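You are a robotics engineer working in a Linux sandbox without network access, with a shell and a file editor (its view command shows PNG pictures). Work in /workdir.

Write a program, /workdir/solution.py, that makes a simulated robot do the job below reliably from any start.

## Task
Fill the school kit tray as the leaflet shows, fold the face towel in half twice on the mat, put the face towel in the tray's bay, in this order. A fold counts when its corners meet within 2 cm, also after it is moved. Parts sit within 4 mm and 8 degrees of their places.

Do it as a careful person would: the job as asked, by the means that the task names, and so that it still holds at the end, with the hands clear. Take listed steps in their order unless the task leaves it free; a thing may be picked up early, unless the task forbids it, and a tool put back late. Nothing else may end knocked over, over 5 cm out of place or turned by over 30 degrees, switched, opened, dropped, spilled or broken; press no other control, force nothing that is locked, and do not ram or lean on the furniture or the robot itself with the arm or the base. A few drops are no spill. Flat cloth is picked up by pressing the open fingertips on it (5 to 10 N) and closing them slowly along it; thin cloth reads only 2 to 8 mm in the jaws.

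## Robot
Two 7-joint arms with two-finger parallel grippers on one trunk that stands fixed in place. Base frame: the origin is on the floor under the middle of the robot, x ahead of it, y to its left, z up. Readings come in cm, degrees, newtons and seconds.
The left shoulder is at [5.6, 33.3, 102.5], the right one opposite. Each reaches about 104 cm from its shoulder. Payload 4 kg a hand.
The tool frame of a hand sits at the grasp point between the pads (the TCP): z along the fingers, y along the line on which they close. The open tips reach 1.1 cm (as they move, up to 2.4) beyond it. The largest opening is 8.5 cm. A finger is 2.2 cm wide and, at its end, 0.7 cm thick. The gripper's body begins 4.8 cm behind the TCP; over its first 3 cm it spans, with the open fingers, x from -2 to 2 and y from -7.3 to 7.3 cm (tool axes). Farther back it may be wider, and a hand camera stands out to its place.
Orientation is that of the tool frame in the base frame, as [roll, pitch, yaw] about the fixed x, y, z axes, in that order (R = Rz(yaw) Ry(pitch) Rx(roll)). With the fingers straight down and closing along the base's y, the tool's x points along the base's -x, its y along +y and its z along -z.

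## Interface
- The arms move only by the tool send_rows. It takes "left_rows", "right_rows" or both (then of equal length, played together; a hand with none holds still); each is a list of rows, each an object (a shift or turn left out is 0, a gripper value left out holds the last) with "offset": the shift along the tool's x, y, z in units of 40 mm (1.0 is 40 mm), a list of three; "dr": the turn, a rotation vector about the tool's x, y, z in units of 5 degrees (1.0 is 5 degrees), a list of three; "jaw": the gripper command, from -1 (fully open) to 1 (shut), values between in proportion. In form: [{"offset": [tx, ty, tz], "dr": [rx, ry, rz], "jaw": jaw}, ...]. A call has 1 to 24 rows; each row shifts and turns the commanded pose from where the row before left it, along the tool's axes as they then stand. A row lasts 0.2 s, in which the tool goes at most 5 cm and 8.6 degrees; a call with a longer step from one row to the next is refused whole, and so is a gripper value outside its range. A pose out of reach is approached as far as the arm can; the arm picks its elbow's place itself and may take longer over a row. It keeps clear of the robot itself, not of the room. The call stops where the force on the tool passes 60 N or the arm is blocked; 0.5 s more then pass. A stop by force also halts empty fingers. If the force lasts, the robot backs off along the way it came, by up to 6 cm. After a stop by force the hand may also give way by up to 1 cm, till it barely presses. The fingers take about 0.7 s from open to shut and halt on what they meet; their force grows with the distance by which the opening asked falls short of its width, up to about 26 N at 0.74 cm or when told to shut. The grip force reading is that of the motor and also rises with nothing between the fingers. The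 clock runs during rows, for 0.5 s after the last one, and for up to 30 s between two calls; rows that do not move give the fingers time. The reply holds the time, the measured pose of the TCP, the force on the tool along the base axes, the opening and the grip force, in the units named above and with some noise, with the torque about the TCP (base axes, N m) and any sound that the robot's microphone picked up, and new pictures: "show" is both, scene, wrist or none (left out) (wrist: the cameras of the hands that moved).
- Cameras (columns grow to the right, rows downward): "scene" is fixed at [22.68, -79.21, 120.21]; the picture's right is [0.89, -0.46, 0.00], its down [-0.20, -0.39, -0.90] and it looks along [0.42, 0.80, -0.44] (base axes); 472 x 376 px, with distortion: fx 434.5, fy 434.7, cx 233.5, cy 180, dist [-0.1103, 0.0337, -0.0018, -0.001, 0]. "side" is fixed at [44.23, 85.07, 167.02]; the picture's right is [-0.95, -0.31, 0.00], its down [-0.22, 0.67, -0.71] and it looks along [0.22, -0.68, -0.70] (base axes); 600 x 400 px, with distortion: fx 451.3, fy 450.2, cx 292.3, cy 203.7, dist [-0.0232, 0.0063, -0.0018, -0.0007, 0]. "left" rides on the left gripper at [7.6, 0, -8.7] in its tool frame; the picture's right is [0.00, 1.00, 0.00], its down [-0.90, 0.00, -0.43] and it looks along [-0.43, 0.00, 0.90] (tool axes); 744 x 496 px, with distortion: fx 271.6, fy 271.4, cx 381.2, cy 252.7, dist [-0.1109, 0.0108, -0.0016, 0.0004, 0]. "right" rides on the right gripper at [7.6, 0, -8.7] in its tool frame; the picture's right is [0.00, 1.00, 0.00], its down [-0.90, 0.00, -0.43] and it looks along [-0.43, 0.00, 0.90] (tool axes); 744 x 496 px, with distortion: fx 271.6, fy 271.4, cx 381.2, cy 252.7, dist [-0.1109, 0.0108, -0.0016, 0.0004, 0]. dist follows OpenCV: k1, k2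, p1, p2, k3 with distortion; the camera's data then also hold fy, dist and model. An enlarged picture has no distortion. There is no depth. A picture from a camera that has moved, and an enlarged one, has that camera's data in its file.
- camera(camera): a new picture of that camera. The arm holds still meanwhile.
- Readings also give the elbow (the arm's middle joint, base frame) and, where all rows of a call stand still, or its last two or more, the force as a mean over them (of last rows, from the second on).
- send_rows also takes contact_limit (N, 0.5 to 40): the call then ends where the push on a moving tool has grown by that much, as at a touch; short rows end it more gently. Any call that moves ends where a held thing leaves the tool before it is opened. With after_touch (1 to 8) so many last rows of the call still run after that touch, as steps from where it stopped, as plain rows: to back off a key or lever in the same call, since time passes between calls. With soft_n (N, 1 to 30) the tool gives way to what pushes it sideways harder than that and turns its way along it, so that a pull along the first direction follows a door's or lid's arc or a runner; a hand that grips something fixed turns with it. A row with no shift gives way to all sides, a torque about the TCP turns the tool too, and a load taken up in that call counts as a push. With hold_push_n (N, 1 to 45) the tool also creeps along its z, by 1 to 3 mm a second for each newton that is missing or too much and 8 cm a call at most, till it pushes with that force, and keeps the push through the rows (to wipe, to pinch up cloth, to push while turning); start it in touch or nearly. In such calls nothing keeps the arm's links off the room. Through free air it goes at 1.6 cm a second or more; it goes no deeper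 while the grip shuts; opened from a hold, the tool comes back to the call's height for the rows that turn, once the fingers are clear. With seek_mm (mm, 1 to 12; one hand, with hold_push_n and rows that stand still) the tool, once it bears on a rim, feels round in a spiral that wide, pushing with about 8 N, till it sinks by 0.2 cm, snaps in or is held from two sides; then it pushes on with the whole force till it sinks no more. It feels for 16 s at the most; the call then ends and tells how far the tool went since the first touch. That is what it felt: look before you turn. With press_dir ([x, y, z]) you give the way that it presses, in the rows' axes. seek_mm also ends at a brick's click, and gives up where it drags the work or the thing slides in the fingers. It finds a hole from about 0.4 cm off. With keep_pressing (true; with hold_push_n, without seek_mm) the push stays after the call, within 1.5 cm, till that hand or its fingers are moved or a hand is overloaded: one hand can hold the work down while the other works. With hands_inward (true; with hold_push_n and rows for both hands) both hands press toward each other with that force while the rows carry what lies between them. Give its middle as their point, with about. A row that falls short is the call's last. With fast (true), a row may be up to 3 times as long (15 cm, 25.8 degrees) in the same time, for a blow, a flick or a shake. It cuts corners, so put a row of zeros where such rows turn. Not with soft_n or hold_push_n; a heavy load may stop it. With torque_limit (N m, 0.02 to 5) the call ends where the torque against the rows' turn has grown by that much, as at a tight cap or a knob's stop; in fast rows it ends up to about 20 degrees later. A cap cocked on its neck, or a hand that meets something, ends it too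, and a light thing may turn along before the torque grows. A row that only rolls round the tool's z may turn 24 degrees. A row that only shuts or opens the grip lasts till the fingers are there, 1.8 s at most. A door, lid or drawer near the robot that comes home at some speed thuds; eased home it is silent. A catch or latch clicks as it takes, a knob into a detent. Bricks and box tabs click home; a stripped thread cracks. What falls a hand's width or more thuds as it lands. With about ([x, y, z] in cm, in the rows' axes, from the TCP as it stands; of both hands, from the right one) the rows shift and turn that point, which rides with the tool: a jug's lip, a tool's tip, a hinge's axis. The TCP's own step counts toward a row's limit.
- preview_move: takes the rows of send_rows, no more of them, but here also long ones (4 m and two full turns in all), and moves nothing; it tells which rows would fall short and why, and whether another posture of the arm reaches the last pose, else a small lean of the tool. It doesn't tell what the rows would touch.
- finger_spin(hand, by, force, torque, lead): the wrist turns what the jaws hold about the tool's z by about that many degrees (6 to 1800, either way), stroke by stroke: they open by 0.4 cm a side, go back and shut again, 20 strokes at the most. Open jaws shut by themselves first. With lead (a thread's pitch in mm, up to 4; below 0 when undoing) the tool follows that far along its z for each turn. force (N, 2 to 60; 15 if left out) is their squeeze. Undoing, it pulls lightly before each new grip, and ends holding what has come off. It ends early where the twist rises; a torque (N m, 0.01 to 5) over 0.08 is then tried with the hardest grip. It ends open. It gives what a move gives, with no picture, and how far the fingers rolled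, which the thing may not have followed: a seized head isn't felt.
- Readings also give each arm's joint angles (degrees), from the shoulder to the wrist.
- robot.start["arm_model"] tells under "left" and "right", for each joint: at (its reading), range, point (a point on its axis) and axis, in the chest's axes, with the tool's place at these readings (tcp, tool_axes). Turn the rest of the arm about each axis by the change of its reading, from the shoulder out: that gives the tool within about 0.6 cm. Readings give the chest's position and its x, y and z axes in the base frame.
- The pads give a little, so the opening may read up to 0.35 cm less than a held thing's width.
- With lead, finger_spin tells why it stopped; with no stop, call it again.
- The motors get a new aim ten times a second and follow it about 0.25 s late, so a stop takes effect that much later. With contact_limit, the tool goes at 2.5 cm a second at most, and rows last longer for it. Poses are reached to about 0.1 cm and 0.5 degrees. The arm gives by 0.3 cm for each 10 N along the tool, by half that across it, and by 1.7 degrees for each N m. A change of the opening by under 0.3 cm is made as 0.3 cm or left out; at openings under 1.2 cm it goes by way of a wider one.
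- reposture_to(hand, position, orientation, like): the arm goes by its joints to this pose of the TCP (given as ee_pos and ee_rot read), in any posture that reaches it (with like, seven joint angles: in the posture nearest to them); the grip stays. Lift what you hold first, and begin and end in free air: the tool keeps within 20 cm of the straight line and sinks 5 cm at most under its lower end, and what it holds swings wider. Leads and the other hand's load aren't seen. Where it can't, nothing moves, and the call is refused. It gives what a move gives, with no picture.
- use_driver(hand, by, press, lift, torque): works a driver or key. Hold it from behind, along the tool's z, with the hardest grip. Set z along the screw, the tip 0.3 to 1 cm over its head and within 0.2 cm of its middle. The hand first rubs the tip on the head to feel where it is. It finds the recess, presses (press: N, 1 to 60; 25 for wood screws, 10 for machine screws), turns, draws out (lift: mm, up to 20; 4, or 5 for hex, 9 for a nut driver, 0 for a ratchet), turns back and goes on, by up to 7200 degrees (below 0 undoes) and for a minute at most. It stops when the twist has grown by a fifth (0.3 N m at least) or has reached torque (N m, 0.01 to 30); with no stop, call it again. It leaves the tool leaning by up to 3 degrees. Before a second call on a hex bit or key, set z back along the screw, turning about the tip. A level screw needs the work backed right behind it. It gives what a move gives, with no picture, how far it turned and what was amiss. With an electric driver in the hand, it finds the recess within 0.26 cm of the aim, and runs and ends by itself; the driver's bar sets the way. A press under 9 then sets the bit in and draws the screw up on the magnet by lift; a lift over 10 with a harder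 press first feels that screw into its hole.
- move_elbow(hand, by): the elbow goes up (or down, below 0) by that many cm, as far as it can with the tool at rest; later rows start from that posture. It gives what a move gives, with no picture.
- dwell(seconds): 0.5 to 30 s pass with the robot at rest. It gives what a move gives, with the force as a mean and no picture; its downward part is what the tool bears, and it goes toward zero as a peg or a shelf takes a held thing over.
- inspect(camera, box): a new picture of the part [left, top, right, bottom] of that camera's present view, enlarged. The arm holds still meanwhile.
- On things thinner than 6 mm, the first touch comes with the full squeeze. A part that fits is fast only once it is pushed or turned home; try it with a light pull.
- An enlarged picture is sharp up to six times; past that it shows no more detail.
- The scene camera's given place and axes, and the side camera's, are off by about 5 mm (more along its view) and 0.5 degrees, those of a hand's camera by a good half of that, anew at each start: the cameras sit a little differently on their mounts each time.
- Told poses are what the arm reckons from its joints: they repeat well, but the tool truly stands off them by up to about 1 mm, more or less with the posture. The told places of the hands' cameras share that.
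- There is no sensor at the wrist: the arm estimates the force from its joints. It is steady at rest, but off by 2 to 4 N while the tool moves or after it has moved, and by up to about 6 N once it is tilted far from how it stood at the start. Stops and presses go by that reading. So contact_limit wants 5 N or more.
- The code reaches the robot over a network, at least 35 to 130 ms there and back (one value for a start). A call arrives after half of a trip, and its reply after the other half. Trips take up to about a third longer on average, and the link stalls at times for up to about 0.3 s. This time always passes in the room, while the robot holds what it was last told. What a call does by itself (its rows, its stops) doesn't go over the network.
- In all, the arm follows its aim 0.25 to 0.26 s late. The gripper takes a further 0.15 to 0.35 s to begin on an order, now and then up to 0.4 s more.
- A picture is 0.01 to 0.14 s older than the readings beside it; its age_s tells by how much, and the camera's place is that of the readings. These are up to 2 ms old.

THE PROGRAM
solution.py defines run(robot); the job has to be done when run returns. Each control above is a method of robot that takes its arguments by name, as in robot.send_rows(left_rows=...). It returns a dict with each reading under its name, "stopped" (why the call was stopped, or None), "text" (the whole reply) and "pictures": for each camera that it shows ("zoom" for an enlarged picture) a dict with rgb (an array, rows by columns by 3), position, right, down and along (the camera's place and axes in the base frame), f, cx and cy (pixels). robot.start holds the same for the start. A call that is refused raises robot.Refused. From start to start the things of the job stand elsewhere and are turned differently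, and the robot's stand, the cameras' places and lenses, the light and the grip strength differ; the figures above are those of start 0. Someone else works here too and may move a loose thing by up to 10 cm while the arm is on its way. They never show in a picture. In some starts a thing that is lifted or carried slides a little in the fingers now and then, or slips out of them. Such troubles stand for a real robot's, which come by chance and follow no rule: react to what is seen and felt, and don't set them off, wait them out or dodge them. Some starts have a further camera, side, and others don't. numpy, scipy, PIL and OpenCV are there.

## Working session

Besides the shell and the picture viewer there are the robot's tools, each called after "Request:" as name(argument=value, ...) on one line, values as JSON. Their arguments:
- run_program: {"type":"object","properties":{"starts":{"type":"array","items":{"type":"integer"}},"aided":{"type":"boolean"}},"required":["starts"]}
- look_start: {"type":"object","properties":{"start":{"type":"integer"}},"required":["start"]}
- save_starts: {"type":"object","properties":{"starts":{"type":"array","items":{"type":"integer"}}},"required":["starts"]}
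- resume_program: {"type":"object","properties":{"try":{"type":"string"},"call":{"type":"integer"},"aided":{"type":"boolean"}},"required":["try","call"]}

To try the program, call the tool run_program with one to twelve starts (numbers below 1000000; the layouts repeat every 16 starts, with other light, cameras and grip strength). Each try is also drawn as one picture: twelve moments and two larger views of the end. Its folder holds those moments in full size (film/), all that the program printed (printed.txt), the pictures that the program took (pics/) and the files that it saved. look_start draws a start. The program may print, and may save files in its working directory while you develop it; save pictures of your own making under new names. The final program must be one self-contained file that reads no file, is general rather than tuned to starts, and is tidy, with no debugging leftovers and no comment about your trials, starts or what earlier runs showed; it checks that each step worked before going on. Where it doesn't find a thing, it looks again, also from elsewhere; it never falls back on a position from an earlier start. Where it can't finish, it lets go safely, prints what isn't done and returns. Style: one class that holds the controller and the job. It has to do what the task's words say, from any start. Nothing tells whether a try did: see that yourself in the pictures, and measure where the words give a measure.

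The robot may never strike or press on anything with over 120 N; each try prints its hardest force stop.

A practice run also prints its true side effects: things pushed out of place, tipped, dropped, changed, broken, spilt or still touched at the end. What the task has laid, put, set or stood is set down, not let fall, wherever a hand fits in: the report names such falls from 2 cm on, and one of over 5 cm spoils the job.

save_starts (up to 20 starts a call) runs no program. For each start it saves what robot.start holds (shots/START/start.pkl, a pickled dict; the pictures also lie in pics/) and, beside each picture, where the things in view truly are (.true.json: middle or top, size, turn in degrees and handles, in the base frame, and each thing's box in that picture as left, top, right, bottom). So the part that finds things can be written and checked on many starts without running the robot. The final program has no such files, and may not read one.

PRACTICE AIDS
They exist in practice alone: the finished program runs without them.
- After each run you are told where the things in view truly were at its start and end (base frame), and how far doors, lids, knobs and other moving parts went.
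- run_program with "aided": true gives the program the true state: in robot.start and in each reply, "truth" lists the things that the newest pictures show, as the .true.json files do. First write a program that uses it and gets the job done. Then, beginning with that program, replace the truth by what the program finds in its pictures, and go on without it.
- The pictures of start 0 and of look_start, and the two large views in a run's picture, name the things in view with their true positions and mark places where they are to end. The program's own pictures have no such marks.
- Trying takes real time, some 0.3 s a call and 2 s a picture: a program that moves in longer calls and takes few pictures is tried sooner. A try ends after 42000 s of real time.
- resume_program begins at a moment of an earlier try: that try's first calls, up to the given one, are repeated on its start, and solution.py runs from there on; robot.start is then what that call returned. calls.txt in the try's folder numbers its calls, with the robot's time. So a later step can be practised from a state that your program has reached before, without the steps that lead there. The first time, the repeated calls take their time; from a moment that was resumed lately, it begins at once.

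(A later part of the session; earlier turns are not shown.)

View /workdir/v/m.png

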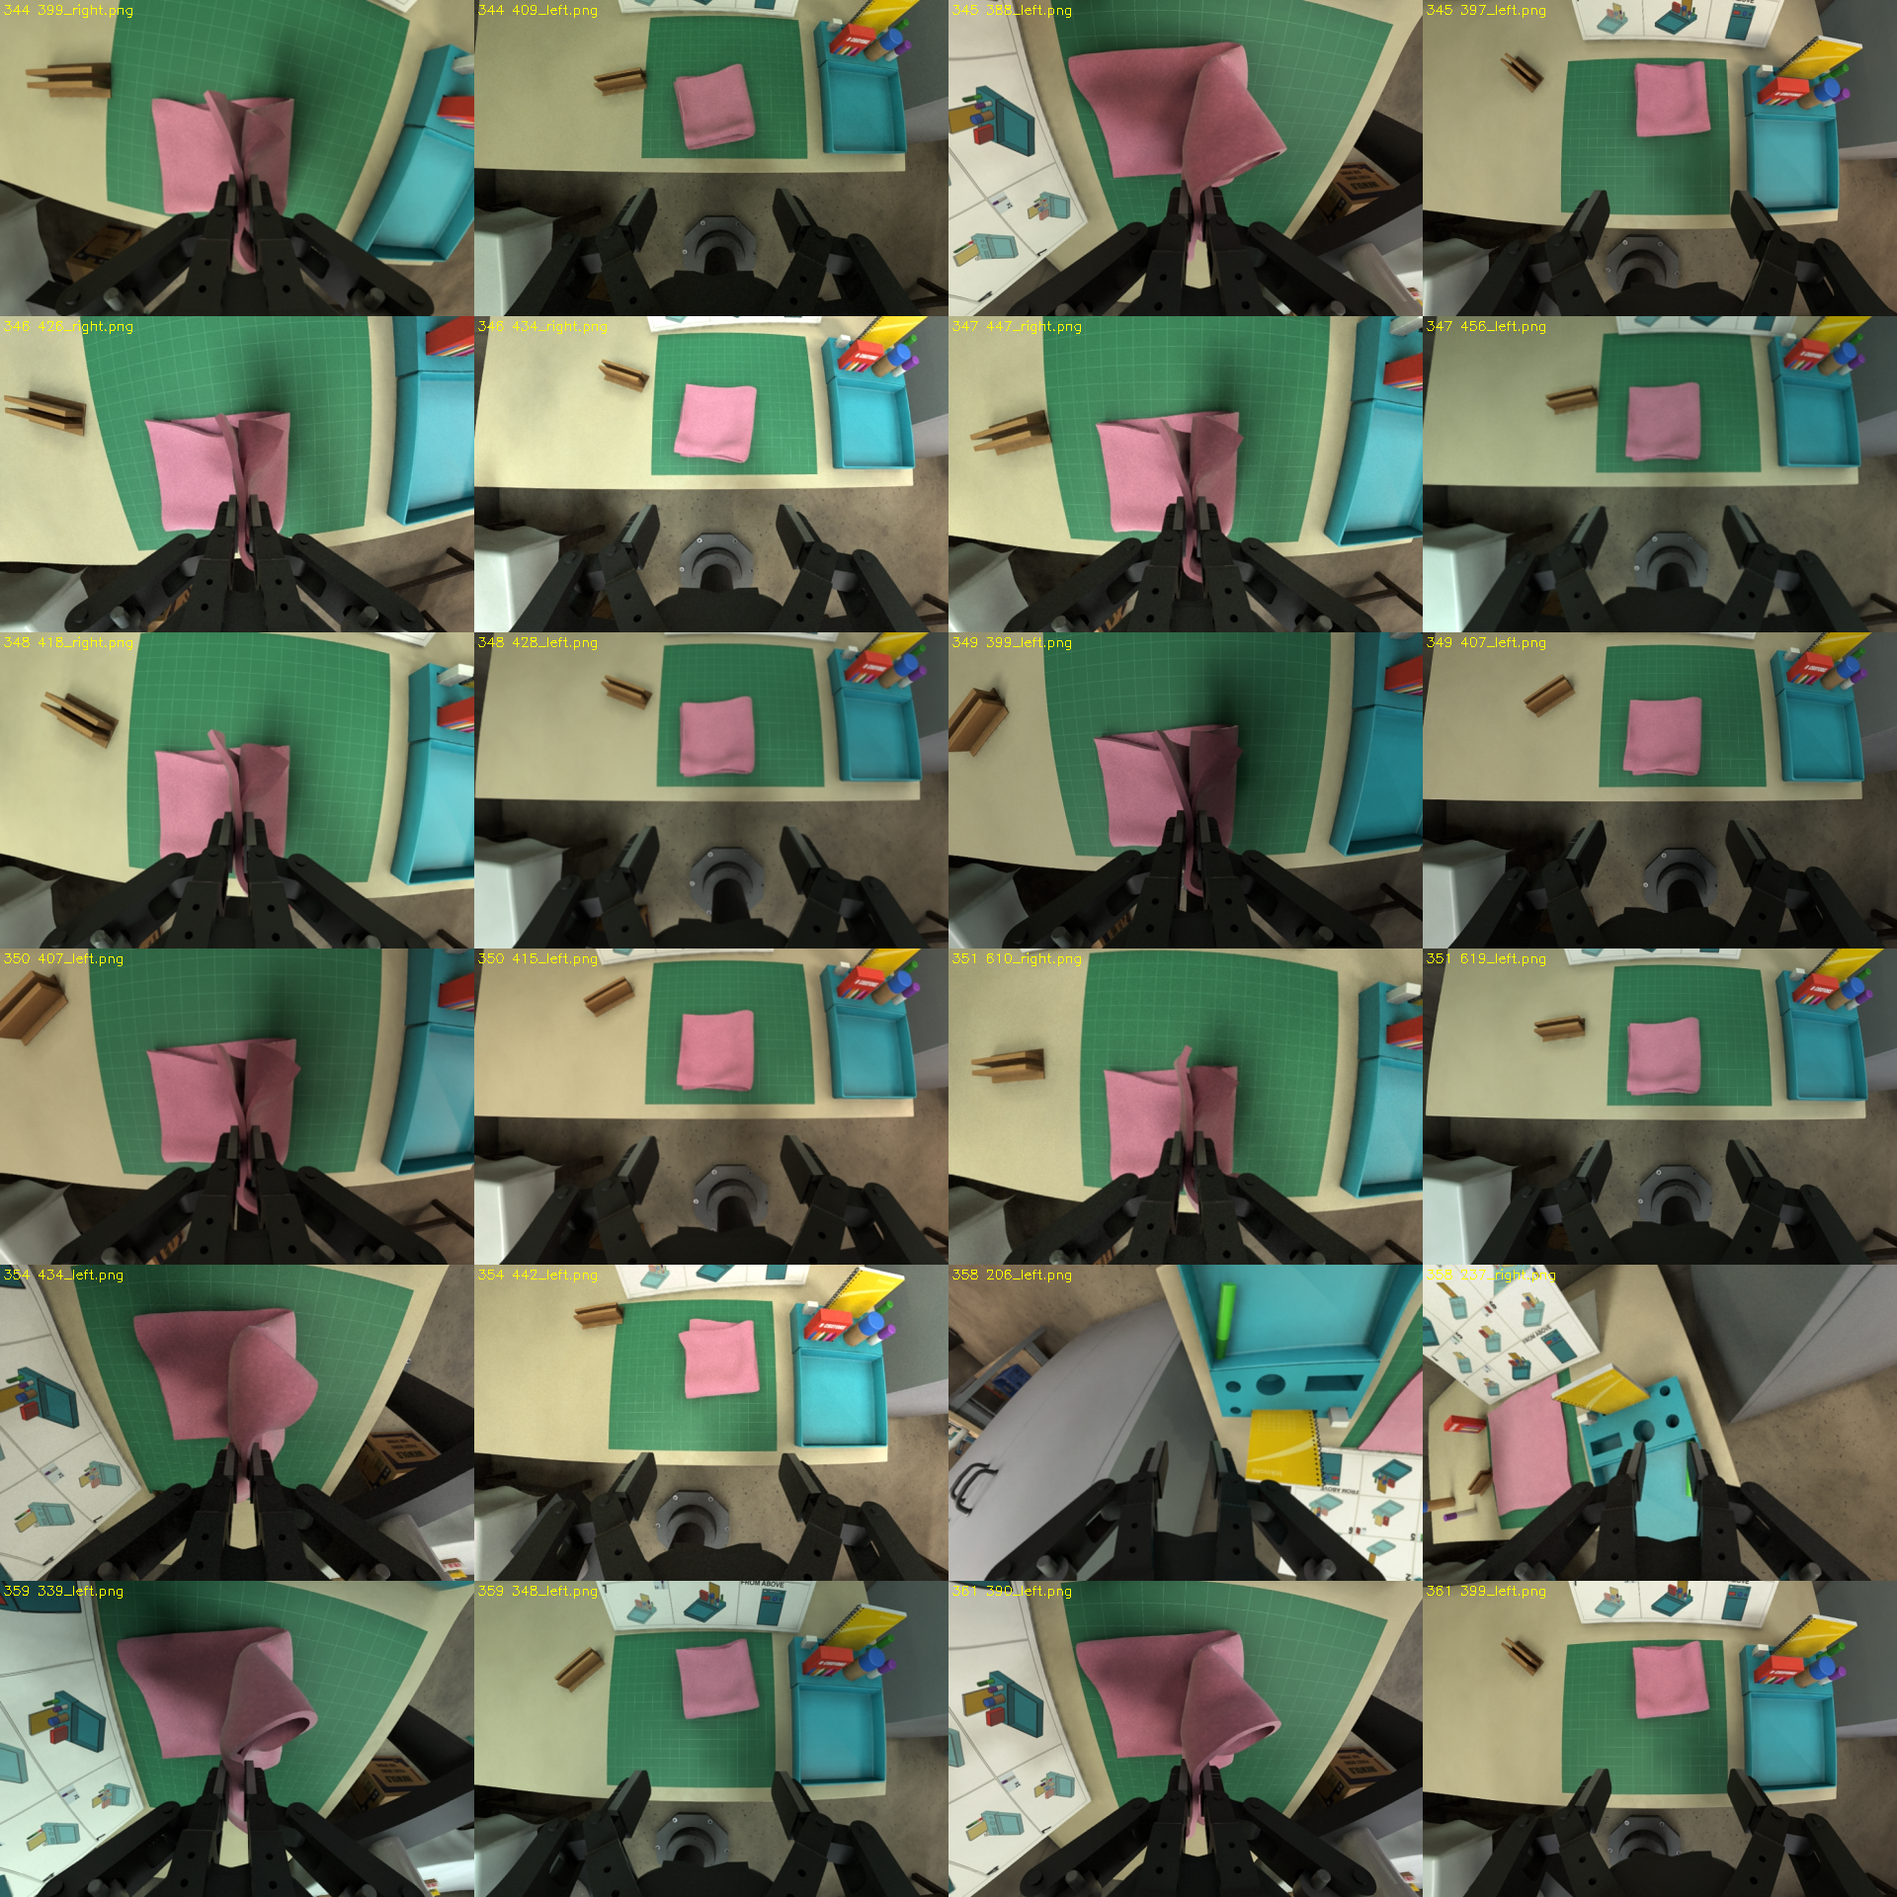

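```bash
cd /workdir; cat src/a_head.py
```

```text
"""Fills the school kit tray, folds the face towel twice and lays it in the tray's bay.

Lengths are in cm and angles in degrees, in the robot's base frame. The frame of the tray, and of
a part that sits in it, has x from the bay toward the sockets, y to the left and z up.
"""
import contextlib
import functools
import itertools
from collections import namedtuple

import cv2
import numpy as np
from scipy import ndimage, spatial
from scipy.spatial.transform import Rotation

X, Y, UP = np.eye(3)
HANDS = ('left', 'right')
SIDE = {'left': 1, 'right': -1}
OTHER = {'left': 'right', 'right': 'left'}
SHOULDER = {'left': np.array([6, 33, 102.5]), 'right': np.array([6, -33, 102.5])}
UPPER_ARM, FOREARM, WRIST = 42.1, 31.4, 30.95
LEAST_BEND = 6.  # the wrist flips where it straightens
TABLE = 73.0
CLEAR = TABLE + 17.5

TRAY_HEIGHT, FLOOR = 3.5, .4
BAY, BAY_SIZE = np.array([-5., 0, 0]), 19.2
MAT = np.array([1, 31.5, 0])
LEAFLET = np.array([(u, v, z) for u, z in ((17.5, 0), (24, 0), (32, 25.5), (38, 25.5)) for v in (1, 61)])
TOWEL, TOWEL_THICKNESS = 30.2, .6
CABINET = (-2, -40, 0), (30, -24, 50)
FRONT_EDGE = -19.
PULL = 11.  # how far the tray is drawn toward the robot while it is filled
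SECOND_GRIP = 7.
PINCH = 4.5  # the opening of the jaws as they are pressed on cloth
SCOOPS = (1.9, 5), (2.2, 3), (1.6, 6)  # distances from the towel's end, and tilts, at which the outer finger takes both layers
LEAST_WIDTH = {1: .15, 2: .49, 4: .8}  # what the jaws read with so many layers of towel in them
OVERHANG = 5.3  # how far the folded towel's corners are slid over the table's edge

# The hand's ways with the folded towel, as (x, z, tilt, opening): from the table's edge, and from the middle of the bay.
REACHING = ((-9, 5, 55, 8.5), (-8, -4.8, 72, 8.5), (-.7, -4.8, 75, 8.5), (-.8, -3.8, 75, 8.5), (-1.6, -2.2, 75, 8.5), (-2, -.9, 75, 8.5))
CLAMPING = tuple(np.linspace(REACHING[-1], (-1.9, -.2, 67, 1.8), 14)[1:])
LIFTING = ((0, 6, 40, 1.3), (4, 17, 25, 1.3), (5, 23, 25, 1.3))
LAYING = ((6, 23, 25, 1.3), (10.5, 19, 28, 1.3), (10.5, 17.5, 28, 1.3), (4.5, 13, 30, 1.3), (-3, 6, 33, 1.3), (-6.2, 1.8, 33, 1.3))
LEAVING = ((-6.2, 1.8, 33, 3.5), (-9, 6, 33, 3.5), (-9.5, 11, 30, 3.5))

# The share of red in each colour, and its share of blue as the imaginary part.
COLOURS = {'beige': [.375 + .27j], 'mat': [.24 + .31j, .3 + .29j], 'pink': [.47 + .28j, .43 + .3j, .4 + .315j, .372 + .328j], 'teal': [.14 + .435j, .25 + .385j],
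           'white': [.338 + .315j], 'brown': [.46 + .2j], 'yellow': [.54 + .05j, .49 + .12j], 'red': [.6 + .17j, .69 + .12j],
           'green': [.24 + .2j, .3 + .17j], 'blue': [.18 + .52j, .24 + .46j], 'purple': [.37 + .41j]}
TABLE_COLOUR = np.array([.375, .355, .27])
GROUND = ('beige', 'mat', 'pink', 'teal')
UNSEEN = .35

# cap: the length of the upper end that has the colour; socket and hole: the place and size of its opening in the tray.
Part = namedtuple('Part', 'name size round colour cap socket hole')
NOTEBOOK = Part('notebook', (.7, 9.4, 14.6), False, 'yellow', 10.5, (13.5, 0), (.91, 9.7))
ERASER = Part('eraser', (1.25, 2.2, 5.6), False, 'white', 5.6, (13.21, 7.51), (1.47, 2.48))
HIGHLIGHTER = Part('highlighter', (1.6, 1.6, 9.), True, 'green', 9., (13.21, -7.41), (1.8,))
CRAYONS = Part('crayon box', (2.3, 6.1, 9.5), False, 'red', 9.5, (8., 5.61), (2.58, 6.39))
TUBE = Part('pencil tube', (3.6, 3.6, 10.), True, 'blue', 2.8, (8., -2.), (3.82,))
GLUE = Part('glue stick', (2., 2., 8.5), True, 'purple', 2.6, (8., -7.11), (2.21,))
SPIRAL = .4  # the share of the notebook's width that is its binding
LEAFLET_ORDER = (NOTEBOOK, ERASER, HIGHLIGHTER, CRAYONS, TUBE, GLUE)


class Pose(namedtuple('Pose', 'p R')):
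    """A place and a rotation matrix; a @ b chains two poses."""

    def __matmul__(self, other):
        return Pose(self.p + self.R @ other.p, self.R @ other.R)

    def inverse(self):
        return Pose(-self.p @ self.R, self.R.T)

    def shifted(self, by):
        return Pose(self.p + by, self.R)

    def apply(self, points):
        return np.asarray(points, float) @ self.R.T + self.p

    def local(self, points):
        return (np.asarray(points, float) - self.p) @ self.R


# tool: the TCP in the part's frame; skew: by how much the jaws meet the part askew before they shut.
Grip = namedtuple('Grip', 'tool width lean skew cost')
# One hand's share of a part's way: it takes the part at `source` and brings it to `target`.
Leg = namedtuple('Leg', 'hand grip source target')


def ending(legs, target):
    return legs[:-1] + [legs[-1]._replace(target=target)]


def turn(axis, degrees):
    return Rotation.from_rotvec(np.radians(degrees) * np.asarray(axis, float)).as_matrix()


def rz(degrees):
    return turn(UP, degrees)


def place(x=0., y=0., z=0., yaw=0.):
    return Pose(np.array([x, y, z], float), rz(yaw))


def norm(v):
    return np.linalg.norm(v, axis=-1)


def unit(v):
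    return v / np.maximum(norm(v), 1e-9)[..., None]


def flat(v):
    return unit(np.asarray(v, float) * [1, 1, 0])


def at(p, z):
    return np.array([p[0], p[1], z], float)


def heading(v):
    return np.degrees(np.arctan2(v[..., 1], v[..., 0]))


def wrap(angle, period=360.):
    return (angle + period / 2) % period - period / 2


def above(value, limit, scale):
    """A cost that grows with the square of the excess over a limit."""
    return (np.maximum(value - limit, 0) / scale) ** 2


def cheapest(options):
    return min(options, key=lambda option: option[0], default=(np.inf, None))


def tool(azimuth, lean=0.):
    """Fingers down and leaning toward the azimuth, the camera on that side, the jaws closing across."""
    return rz(azimuth) @ turn(Y, -lean) @ np.diag([1., -1, -1])


def jaw(width):
    return float(np.clip(1 - width / 4.25, -1, 1))


def tip(width):
    """How far the fingertips stand beyond the TCP at an opening."""
    return 2.4 - 5.715 * (1 - np.sqrt(1 - ((width / 2 - .52) / 5.715) ** 2))


def hand_boxes(width):
    """The hand at an opening, as boxes in the tool frame: (middles, half sizes)."""
    h, t = width / 2, tip(width)
    knuckle, elbow = h + 3.3, 6.2 + .13 * width
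    finger = [(-1.1, 1.1, h, h + .7, t - 3.75, t), (-1.1, 1.1, h, h + 1.35, t - 4.2, t - .65),
              (-1.95, 1.95, h + .2, h + 1.4, t - 7, t - 3.5), (-1.35, 1.35, h, knuckle, t - 5.7, t - 4.2),
              (-1.35, 1.35, h, max(knuckle, (knuckle + elbow) / 2), t - 7.4, t - 5.7), (-1.35, 1.35, 0, elbow, -9, t - 7.4)]
    body = [(-2, 2, -4.2, 4.2, -10, -4.7), (-3.8, 3.8, -3.8, 3.8, -14, -10), (-5.5, -3.2, -1.5, 1.5, -11.9, -8.2),
            (6.4, 9.6, -1.5, 1.5, -11.4, -8.2), (3, 7, -.8, .8, -12.5, -10), (3, 7.7, -4.6, 4.6, -16.7, -13.5),
            (-4.6, 4.6, -4.6, 4.6, -36, -14)]
    boxes = np.array(finger + [(a, b, -d, -c, e, f) for a, b, c, d, e, f in finger] + body).reshape(-1, 3, 2)
    return boxes.mean(2), np.diff(boxes)[..., 0] / 2


def box_points(low, high, spacing):
    """Points spread over the faces of a box."""
    axes = [np.linspace(a, b, int(np.ceil((b - a) / spacing)) + 1) for a, b in zip(low, high)]
    points = np.stack(np.meshgrid(*axes), -1).reshape(-1, 3)
    return points[((points == low) | (points == high)).any(1)]


@functools.lru_cache(None)
def hand_points(width, spacing):
    return np.vstack([box_points(m - s, m + s, spacing) for m, s in zip(*hand_boxes(width))])


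def part_points(part, spacing=1.2):
    a, b, height = part.size
    points = box_points((-a / 2, -b / 2, 0), (a / 2, b / 2, height), spacing)
    if part.round:
        points[:, :2] *= np.minimum(1, a / 2 / np.maximum(norm(points[:, :2]), 1e-6))[:, None]
    return points


def hand_gap(hand_pose, width, points):
    """The least distance between the hand and some points; below zero where they meet."""
    local = hand_pose.local(points)
    local = local[(np.abs(local[:, :2]) < 13).all(1) & (local[:, 2] < 6)]
    if not len(local):
        return 3.
    middles, halves = hand_boxes(width)
    return min(3., (np.abs(local[:, None] - middles) - halves).max(2).min())


def wrist_offset(hand, pose):
    return pose.p - WRIST * pose.R[:, 2] - SHOULDER[hand]


def roll(hand, pose):
    """Roughly the last joint's angle: zero with the camera on the side away from the shoulder."""
    return -heading(flat(wrist_offset(hand, pose)) @ pose.R)


def joints(hand, pose):
    """Shoulder, elbow (as high as it goes), wrist and TCP."""
    offset = wrist_offset(hand, pose)
    span, along = norm(offset), unit(offset)
    ahead = np.clip((UPPER_ARM ** 2 + span ** 2 - FOREARM ** 2) / (2 * span), 0, UPPER_ARM)
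    elbow = ahead * along + np.sqrt(UPPER_ARM ** 2 - ahead ** 2) * unit(UP - along[2] * along)
    return np.array([0 * UP, elbow, offset, pose.p - SHOULDER[hand]]) + SHOULDER[hand]


def wrist_angles(hand, pose):
    """How far the wrist bends toward the shoulder, how far it bends in all, and how far the tool is twisted."""
    shoulder, elbow, wrist, _ = joints(hand, pose)
    forearm, fingers = unit(wrist - elbow), pose.R[:, 2]
    inward = np.cross(flat(np.cross(UP, wrist - shoulder)), forearm)
    twist = wrap(heading(np.cross(forearm, fingers) @ pose.R) + 90)
    return np.degrees(np.arctan2(fingers @ inward, fingers @ forearm)), np.degrees(np.arccos(fingers @ forearm)), twist


def strain(hand, pose):
    """How near a pose, and the 4 cm over it, come to the arm's limits; infinite beyond them."""
    offset = wrist_offset(hand, pose)
    span = norm(offset)
    if not 28 < span < 72.4 or norm(offset + 4 * UP) > 72.9:
        return np.inf
    inward, bend, twist = wrist_angles(hand, pose)
    twist = max(abs(twist), abs(roll(hand, pose)))
    if inward < LEAST_BEND or bend > 110 or twist > 150:
        return np.inf
    crowding = above(-norm((pose.p - SHOULDER[OTHER[hand]])[:2]), -40, 1.)
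    return above(span, 66, 3) + above(-span, -36, 3) + above(-inward, -16, 4) + above(bend, 90, 10) + above(twist, 80, 35) + crowding


def polyline(corners, step):
    """Points at even steps along a broken line, from the first step to its end."""
    corners = np.array(corners, float)
    run = np.r_[0, np.cumsum(norm(np.diff(corners[:, :3], axis=0)))]
    marks = np.linspace(0, run[-1], int(run[-1] / step) + 2)[1:]
    return np.stack([np.interp(marks, run, column) for column in corners.T], 1)


def way(frame, *points):
    """Points given in a level frame, as (x, y, z, yaw) in the base frame."""
    return [(*frame.apply(point), heading(frame.R[:, 0])) for point in points]


def arc(start, end, step, turning):
    """Level frames at even steps from one to another."""
    yaw, angle = heading(start.R[:, 0]), heading(end.R[:, 0] @ start.R)
    count = int(max(norm(end.p - start.p) / step, abs(angle) / turning)) + 1
    return [place(*start.p + t * (end.p - start.p), yaw + t * angle) for t in np.arange(1, count + 1) / count]


def between(corners, sides):
    """The frame in the middle of an edge: its y runs from the corner on side -1 to that on side 1."""
    along = sum(sides[hand] * corners[hand] for hand in HANDS)
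    return place(*sum(corners.values()) / 2, heading(along) - 90)


def fingertips(point, R, width):
    """The pose of a hand whose rounded fingertips rest on a point."""
    return Pose(point + .5 * UP - (tip(width) - .5) * R[:, 2] + .6 * np.clip(4 * R[2, 0], -1, 1) * R[:, 0], R)


def tilted(frame, x, z, tilt, width, axes):
    """The pose of a hand that tilts toward a frame's x, one finger under the other and its tip at x and z."""
    R = frame.R @ turn(Y, -tilt)
    return Pose(frame.apply([x, 0, z]) + R @ (width / 2 * X - tip(width) * axes[:, 2]), R @ axes)


def angle_between(a, b):
    return np.degrees(Rotation.from_matrix(a.R.T @ b.R).magnitude())


class Failed(Exception):
    """A step did not work."""


class Slipped(Failed):
    """A thing has slipped out of the fingers."""


class Moved(Failed):
    """A part is not where it was seen."""

    def __init__(self, part):
        super().__init__('the %s is not where it was' % part.name)
        self.part = part
```

```bash
cd /workdir; cat src/c_see.py; cat src/dev.py src/x3.py src/x14.py
```

```text
    # ------------------------------------------------------------------ seeing

    def view(self, hand, pose, picture=None):
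        """What a hand's camera shows from a pose of that hand."""
        poses = {hand: pose, OTHER[hand]: self.pose(OTHER[hand])}
        hands = [(hand_shape(round(self.width(each), 1)), poses[each], .03) for each in HANDS]
        return View(picture or self.robot.start['pictures'][hand], pose @ self.mount[hand], hands, self.gains[hand])

    def look(self, hand, points=None):
        """A picture from a hand's camera at rest: all of its view, or enlarged round some points."""
        self.call('dwell', seconds=.5)
        pose = self.pose(hand)
        if points is None:
            return self.view(hand, pose, self.call('camera', camera=hand)['pictures'][hand])
        wide = self.view(hand, pose)
        pixels = np.clip(wide.project(points), 0, wide.size)
        least = max(.17, 4.5 / norm(points - wide.pose.p).min())
        half = wide.size / 2 * np.clip(((np.ptp(pixels, axis=0) + 24) / wide.size).max(), least, .9)
        centre = np.clip((pixels.min(0) + pixels.max(0)) / 2, half, wide.size - half)
        box = np.r_[centre - half, centre + half].astype(int).tolist()
        return self.view(hand, pose, self.call('inspect', camera=hand, box=box)['pictures']['zoom'])

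    def balance_white(self, hand, view):
        """Finds a camera's colour cast from the table top beside the mat and the tray."""
        bare = self.bench.apply([(u, v, 0) for u in range(-18, 15) for v in range(-12, 90) if u < -16 or v > 54 or v < -10])
        samples = view.read(view.rgb, view.project(bare[view.shows(bare)])[None])[0] + 1.
        shares = samples / samples.sum(1, keepdims=True)
        table = shares[(norm(shares - TABLE_COLOUR) < .08) & (samples.sum(1) > 280) & (samples.max(1) < 253)]
        if len(table) > 50:
            self.gains[hand] = TABLE_COLOUR / np.median(table, 0)

    def calibrate(self, hand):
        """Finds how a camera sits on its hand, from the open fingers against the towel, and how it shows colours."""
        for u in (-2, 4, -8):
            over = self.bench.apply([u, MAT[1], 24])
            self.travel(hand, self.within_reach(hand, Pose(over, tool(heading(over - SHOULDER[hand]), 33))), width=8.5)
            view = self.look(hand, (self.pose(hand) @ FINGERS_FRAME).apply(OPEN_FINGERS.points))
            view.hands, fingers = [], self.pose(hand) @ FINGERS_FRAME
            seen, support = fit(OPEN_FINGERS, fingers, view.pose, (.25, .25, .5, .1, .1, .3), [view], [])
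            if support > .55:
                self.mount[hand] = FINGERS_FRAME @ seen.inverse() @ view.pose
                return self.balance_white(hand, self.look(hand))
        raise Failed('the %s camera does not see its fingers' % hand)

    def in_sight(self, without):
        """The things that may hide a part, or the tray, as (shape, pose, margin)."""
        things = [(part_shape(part), pose, .03 if part in self.seated else .15)
                  for part, pose in self.places.items() if part is not without]
        things += [(part_shape(part), self.pose(hand) @ grip.tool.inverse(), .3)
                   for hand, (part, grip) in self.held.items() if part is not without]
        things += [(STAND, self.stand, .15)] if self.stand else []
        return things + ([(BLOCK, self.tray, .05), (WALLS, self.tray, .1)] if without else [])

    def fit_tray(self, guess, view, spread=(.4, .4, .15, .2, .2, 1.5)):
        return fit(BLOCK, guess, guess @ BLOCK_TOP, spread, [view], self.in_sight(None))

    def set_tray(self, pose):
        top = pose @ BLOCK_TOP
        self.tray = place(*top.p[:2], TABLE + TRAY_HEIGHT, heading(top.R[:, 0])) @ BLOCK_TOP.inverse()
        self.places.update({part: self.seat(part) for part in self.seated})

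    def locate_tray(self, views):
        """Searches pictures for the tray; tells whether it is in one."""
        points = box_points((-14.8, -9.8, .2), (14.8, 9.8, 3.3), 5.)
        guesses = spot(points, place(z=TABLE), views, [view.match('teal') for view in views], lambda p: p[:, 0] > 20)
        fits = [self.fit_tray(guess @ place(yaw=yaw), view, (.8, .8, .3, .2, .2, 3))
                for _, guess in guesses[:2] for yaw in (0, 180) for view in views if view.shows(guess.p)]
        pose, support = max(fits, key=lambda found: found[1], default=(None, 0))
        if support > .5:
            self.set_tray(pose)
        return support > .5

    def measure_tray(self, hand):
        """Brings the tray's pose up to date from where a hand stands."""
        for _ in range(2):
            pose, support = self.fit_tray(self.tray, self.look(hand, self.tray.apply(BLOCK.points)))
            if support > .55:
                return self.set_tray(pose)
            self.locate_tray([self.look(hand)])
        raise Failed('the tray is not to be seen')

    def check_tray(self):
        """Takes a hand over the tray to bring its pose up to date; returns that hand."""
        over = self.tray @ Pose(np.array([-6, 0, 22.]), tool(0, 32))
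        hand = self.free_hand(over)
        self.travel(hand, self.within_reach(hand, over), width=8.5)
        self.measure_tray(hand)
        return hand

    def ground(self, point):
        """The height on which a thing would lie at a point."""
        u, v, _ = self.tray.local(point)
        if abs(u) < 15 and abs(v) < 10:
            return TABLE + (TRAY_HEIGHT if u > 5 else FLOOR)
        return TABLE + TOWEL_THICKNESS * (np.abs(self.bench.local(point) - MAT)[:2].max() < TOWEL / 2)

    def on_table(self, points):
        u, v, _ = self.bench.local(points).T
        return (u > -27) & (v > -15) & (v < 103) & (u < np.where((v > 1) & (v < 61), 19, 43))

    def fit_part(self, part, guess, views, spread):
        """Fits a part that stands or lies; the notebook stands in its stand."""
        others = self.in_sight(part) + [(STAND, guess, .3)] * int(part is NOTEBOOK and guess.R[2, 2] > .9)
        pose, support = fit(part_shape(part), guess, Pose(middle(part, guess), np.eye(3)), spread, views, others)
        if part.round and pose.R[2, 2] < .9:
            pose = pose @ place(yaw=wrap(heading(-pose.R[2]), 15))
        return pose, support

    def locate(self, part, views, stances, spread=(.5, .5, .15, .5, .5, 10)):
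        """Searches pictures for a part in some stances; returns (how sure, pose)."""
        covered = [self.bench.apply(LEAFLET), self.bench.apply(box_points((-15, -80, -TABLE), CABINET[1], 200.))]
        covered += [pose.apply(part_points(other, 50.) * 1.05) for other, pose in self.places.items() if other is not part]
        matches = [view.match(part.colour, covered if part.colour == 'white' else []) for view in views]

        def tried(guess):
            if guess.R[2, 2] > .9 and guess.R[:, 0] @ self.bench.R[:, 0] < 0:  # what stands faces the robot
                guess = guess @ place(yaw=180)
            pose, support = self.fit_part(part, guess, views, spread)
            body = pose.apply(coloured_points(part, pose.R))[None]
            cover = [view.covers(match, body)[0] for view, match in zip(views, matches)]
            return support * min(1, max(cover) / .7) * np.clip(min(cover) / .25, 0, 1), pose

        found = [(0., None)]
        for stance in stances:
            points = coloured_points(part, stance.R)
            for _, guess in spot(points, stance.shifted((TABLE + .3) * UP), views, matches, self.on_table):
                centre = guess.apply(points.mean(0))
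                if part is not NOTEBOOK or stance.R[2, 2] < .9:
                    guess = guess.shifted((self.ground(centre) - TABLE - .3) * UP)
                found.append(tried(guess))
                if part.round and part.cap < part.size[2] and stance.R[2, 2] < .9:
                    found.append(tried(reversed_ends(part, guess).shifted((part.size[2] - part.cap) * guess.R[:, 2])))
        best = max(found, key=lambda option: option[0])
        return max(best, tried(best[1]), key=lambda option: option[0]) if best[0] else best

    def free_hand(self, pose):
        """The empty hand that is nearest to a pose; the other one makes room for it."""
        hand = min((hand for hand in HANDS if hand not in self.held), key=lambda hand: norm(wrist_offset(hand, pose)))
        self.park(OTHER[hand])
        return hand

    def survey(self, near):
        """Yields pictures of the bench from above, the last three at a time: first near a point, then farther off."""
        spots = [self.bench @ Pose(np.array([u, v, 25.]), tool(0, 32))
                 for u, v in ((-16, -5), (-5, 8), (-16, 24), (-5, 40), (-16, 56), (-5, 76), (-16, 86), (4, 66))]
        views = []
        for pose in sorted(spots, key=lambda pose: norm((pose.p + 9 * self.bench.R[:, 0] - near)[:2])):
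            hand = self.free_hand(pose)
            self.travel(hand, self.within_reach(hand, pose), width=8.5)
            views.append(self.look(hand))
            yield views[-3:]

    def examine(self, part, point):
        """Looks from three sides at a point where a part may be; tells whether it has found its pose."""
        hand = self.free_hand(Pose(point, tool(0)))
        options, views = [], []
        for swing in (0, -35, 35, -70, 70):
            frame = place(*point[:2], CLEAR + 2, heading(point - SHOULDER[hand]) + swing)
            poses = [frame @ Pose(np.array(offset), tool(0, 25)) for offset in ((-3, -8, 0), (-15, 0, 0), (-3, 8, 0))]
            options.append((sum(min(30, strain(hand, pose)) for pose in poses) + abs(swing) / 5, poses))
        for pose in cheapest(options)[1]:
            self.travel(hand, self.within_reach(hand, pose), width=8.5)
            views.append(self.look(hand, point + circle(part.size[2] + 8)))
        seat, support = self.fit_seated(part, views)
        if support > .5 and seat:
            self.seated.append(part)
            self.set_tray(self.tray)
            return True
        found = [self.locate(part, views, stances(part), (.5, .5, .4, 3, 3, 10))]
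        if found[0][0] < .65:
            found.append(self.locate(part, views, stances(part, (-22, 22)), (.7, .7, 1, 9, 9, 10)))
        sure, pose = max(found, key=lambda option: option[0])
        if sure > .4:
            self.places[part] = self.head_first(part, pose, views) if pose.R[2, 2] < .7 else pose
        return sure > .4

    @staticmethod
    def head_first(part, pose, views):
        """Tells the ends of a lying part apart: toward its foot it shows more green."""
        lead = 0.
        for view in views:
            eye = pose.local(view.pose.p) - part.size[2] / 2 * UP
            face = flat(eye) * part.size[0] / 2 if part.round else np.sign(eye[0]) * part.size[0] / 2 * X
            across = np.linspace(-.4, .4, 15)[:, None] * part.size[1] * np.cross(UP, unit(face))
            green = view.read(view.rgb[..., 1], view.project(pose.apply([face + across + share * part.size[2] * UP for share in (.27, .73)])))
            lead += unit(eye) @ unit(face) * (green[0].mean() - green[1].mean())
        return pose if lead > 0 else reversed_ends(part, pose)

    def fit_seated(self, part, views):
        """Whether a part, looked for in its socket, stands on the socket's floor; and how well the views bear that out."""
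        seat = self.seat(part)
        pose, support = fit(part_shape(part), seat, seat @ place(z=2.), (.12, .12, .4, 2, 2, 1), views, self.in_sight(part))
        offset = seat.local(pose.p)
        return norm(offset[:2]) < .5 and abs(offset[2]) < .4, support

    def find_strays(self):
        """Finds the parts that have fallen or been moved."""
        for part, near in list(self.astray.items()):
            tried = [near] if self.places.pop(part, None) else []
            if not (tried and self.examine(part, near)):
                for views in self.survey(near):
                    sure, pose = max((self.locate(part, some, stances(part)) for some in (views[-1:], views[-2:])), key=lambda option: option[0])
                    if sure > .25 and all(norm(middle(part, pose) - point) > 4 for point in tried):
                        tried.append(middle(part, pose))
                        if self.examine(part, tried[-1]):
                            break
                else:
                    raise Failed('the %s is not to be found' % part.name)
            if part is NOTEBOOK and self.places[part].R[2, 2] > .9 and part not in self.seated:
                self.stand = self.places[part]
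            del self.astray[part]

    def find_loose_parts(self):
        """Finds the parts that stand on the bench, the notebook in its stand; what is doubtful gets a closer look later."""
        area = self.bench.apply([0, 65, 0])
        self.astray = dict.fromkeys(sorted(LEAFLET_ORDER, key=lambda part: part is ERASER), area)
        for views in itertools.islice(self.survey(area), 1, 5):
            for part in [part for part in self.astray if part not in self.places]:
                sure, pose = self.locate(part, views, [place()])
                if sure > .35:
                    self.places[part], self.astray[part] = pose, middle(part, pose)
                if sure > .52:
                    del self.astray[part]
            if len(self.places) == len(LEAFLET_ORDER):
                break
        self.stand = self.places.get(NOTEBOOK)

    def watch(self, hand):
        """Takes the idle hand to where its camera sees, from the side, what the other hand holds."""
        worker = self.pose(OTHER[hand])
        part, grip = self.held[OTHER[hand]]
        where = worker @ grip.tool.inverse()
        arm = joints(OTHER[hand], worker)
        arm[1] = self.state[OTHER[hand] + '_elbow']
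        arm, options = polyline(arm, 5.), []
        furniture = np.vstack([points for points, _ in self.obstacles(self.tray, {}, None)[:2]])
        for azimuth, distance, aside, lean in itertools.product(range(-135, 136, 15), (32, 42, 54, 68), (-35, 0, 35), (35, 55)):
            along = rz(azimuth)[:, 0]
            pose = Pose(at(where.p - distance * along, CLEAR + 3), tool(azimuth + aside, lean))
            cost = strain(hand, pose) + 8 * (1 - abs(along @ worker.R[:, 1])) + distance / 10
            if cost < np.inf and self.view(hand, pose).shows(where.apply([[0, 0, -5], [0, 0, 7]])).all():
                own = polyline(joints(hand, pose), 5.)
                cost += above(-norm(own[:, None] - arm).min(), -26, 3) + above(-norm(own[:, None] - furniture).min(), -16, 2)
                options.append((cost + above(-own[6:, 0].min(), -25, 3), pose))
        shape, best = part_shape(part), []
        for cost, pose in sorted(options, key=lambda option: option[0])[:25]:
            shown = shape.points[shape.edges(where, self.view(hand, pose), self.in_sight(part))]
            best.append((cost + 10 / (1 + (shown[:, 2] < .1).sum() / 3), pose))
        if best:
            self.travel(hand, cheapest(best)[1], width=8.5)

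    def measure_held(self, hand, at_tray):
        """Measures how a part sits in the fingers; at the tray, returns the tray's pose as that hand sees it."""
        part, grip = self.held[hand]
        if self.width(hand) < grip.width - .5:
            raise Failed('the %s is no longer in the fingers' % part.name)
        points = (self.pose(hand) @ grip.tool.inverse()).apply(part_points(part, 50.))
        points = np.vstack([points, self.tray.apply(BLOCK.points)]) if at_tray else np.vstack([points - 2 * UP, points])
        own, side = self.look(hand, points), self.look(OTHER[hand], points)
        tray = None
        if at_tray:
            tray, support = self.fit_tray(self.tray, own)
            if support < .45:
                raise Failed('the tray is not where it was')
            self.set_tray(tray)
            seen, support = fit(BLOCK, tray, side.pose, (.1, .1, .1, .25, .25, .25), [side], self.in_sight(None))
            side.pose = tray @ seen.inverse() @ side.pose if support > .35 else side.pose
        pose = self.pose(hand)
        for doubt in (1, 3):
            where, support = fit(part_shape(part), pose @ grip.tool.inverse(), pose.shifted(pose.R[:, 2]),
                                 (.35 * doubt, .07, .35 * doubt, .5, 4 * doubt, .5), [own, side], self.in_sight(part))
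            if support > .4:
                self.held[hand] = part, grip._replace(tool=where.inverse() @ pose)
                return tray
        raise Failed('the %s does not sit in the fingers as it should' % part.name)


import pickle, time, builtins
np.set_printoptions(suppress=True, precision=2, linewidth=220)
_log = open('log.txt', 'w')
def log(*a): builtins.print(*a, file=_log, flush=True)
TRUE = {NOTEBOOK: 'yellow squared notebook', ERASER: 'eraser', HIGHLIGHTER: 'highlighter', CRAYONS: 'crayon box', TUBE: 'pencil tube', GLUE: 'glue stick'}
def txt(pose): return '%s yaw %.1f tilt %.1f' % (pose.p, heading(pose.R[:, 0]), np.degrees(np.arccos(min(1, pose.R[2, 2]))))
class Logged(KitPacker):
    n = 0; tag = ''
    def __init__(self, robot):
        super().__init__(robot); self.shots = []; self.t0 = time.time(); self.known = {}; self.note(robot.start)
    def note(self, r):
        for t in r.get('truth', []): self.known[t['name']] = t
    def call(self, control, **a):
        self.n += 1
        slip = None
        try: r = super().call(control, **a)
        except self.robot.Refused as e:
            log(self.n, control, 'REFUSED', e); raise
        except Failed as e:
            slip = e; r = self.state; r['pictures'] = {}
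        self.note(r)
        extra = [l for l in r['text'].split('\n') if not l.startswith(('left_', 'right_', 'time', 'chest', 'truth')) and 'joints allow' not in l]
        for h in HANDS:
            if h + '_rows' in a or a.get('hand') == h:
                s = self.state
                log(self.n, 't%.0f' % s['time'], control[:4], len(a.get(h + '_rows', [])), h[0].upper(), self.pose(h).p, 'F', s[h + '_contact_force'], 'w', s[h + '_grip_width'], s[h + '_grip_force'], 'q', np.round(s[h + '_joint angles']).astype(int).tolist(), r['stopped'] or '', *extra)
        for cam, p in (r.get('pictures') or {}).items():
            self.shots.append(dict(n=self.n, cam=cam, of=a.get('camera', cam), box=a.get('box'), tag=self.tag, pic={k: v for k, v in p.items() if k != 'rgb'}, truth=r.get('truth'),
                                   poses={h: tuple(self.pose(h)) for h in HANDS}, widths={h: self.width(h) for h in HANDS}, tray=self.tray and tuple(self.tray),
                                   places={q.name: tuple(v) for q, v in self.places.items()}, extra=getattr(self, 'extra', None)))
            pickle.dump(self.shots, open('shots.pkl', 'wb'))
            log(self.n, 'picture', cam, self.tag)
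        if slip: raise slip
        return r
    def follow(self, paths, **k):
        ok = super().follow(paths, **k)
        for h, p in paths.items():
            e = p[-1].inverse() @ self.pose(h)
            a = Rotation.from_matrix(e.R).as_rotvec(degrees=True) @ p[-1].R.T
            log('      err', self.pose(h).p - p[-1].p, a)
        return ok
    def plan(self, part, tray, places):
        c, legs = super().plan(part, tray, places)
        log('PLAN', part.name, '%.0f' % c, ' + '.join('%s lean %d az %d->%d skew %g' % (l.hand, l.grip.lean, heading(((l.source or l.target) @ l.grip.tool).R[:, 1]) + 90, heading((l.target @ l.grip.tool).R[:, 1]) + 90, l.grip.skew) for l in legs or []))
        return c, legs
def run(robot):
    import traceback
    b = Logged(robot)
    try:
        b.find_bench(); b.fill_tray()
        for h in HANDS: b.park(h)
    except Exception as e:
        log(traceback.format_exc()); print('ERROR', repr(e))
    print('seated', len(b.seated), 'calls', b.n, 'sim', b.state['time'], 'real', round(time.time() - b.t0))
def run(robot):
    import traceback
    b = Logged(robot); log('P', P)
    try:
        b.find_bench(); around, side = b.persist(b.first_fold); b.folded = b.persist(b.second_fold, around, side); b.see_folded(b.folded)
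    except Exception as e:
        log(traceback.format_exc()); print('ERROR', repr(e))
```

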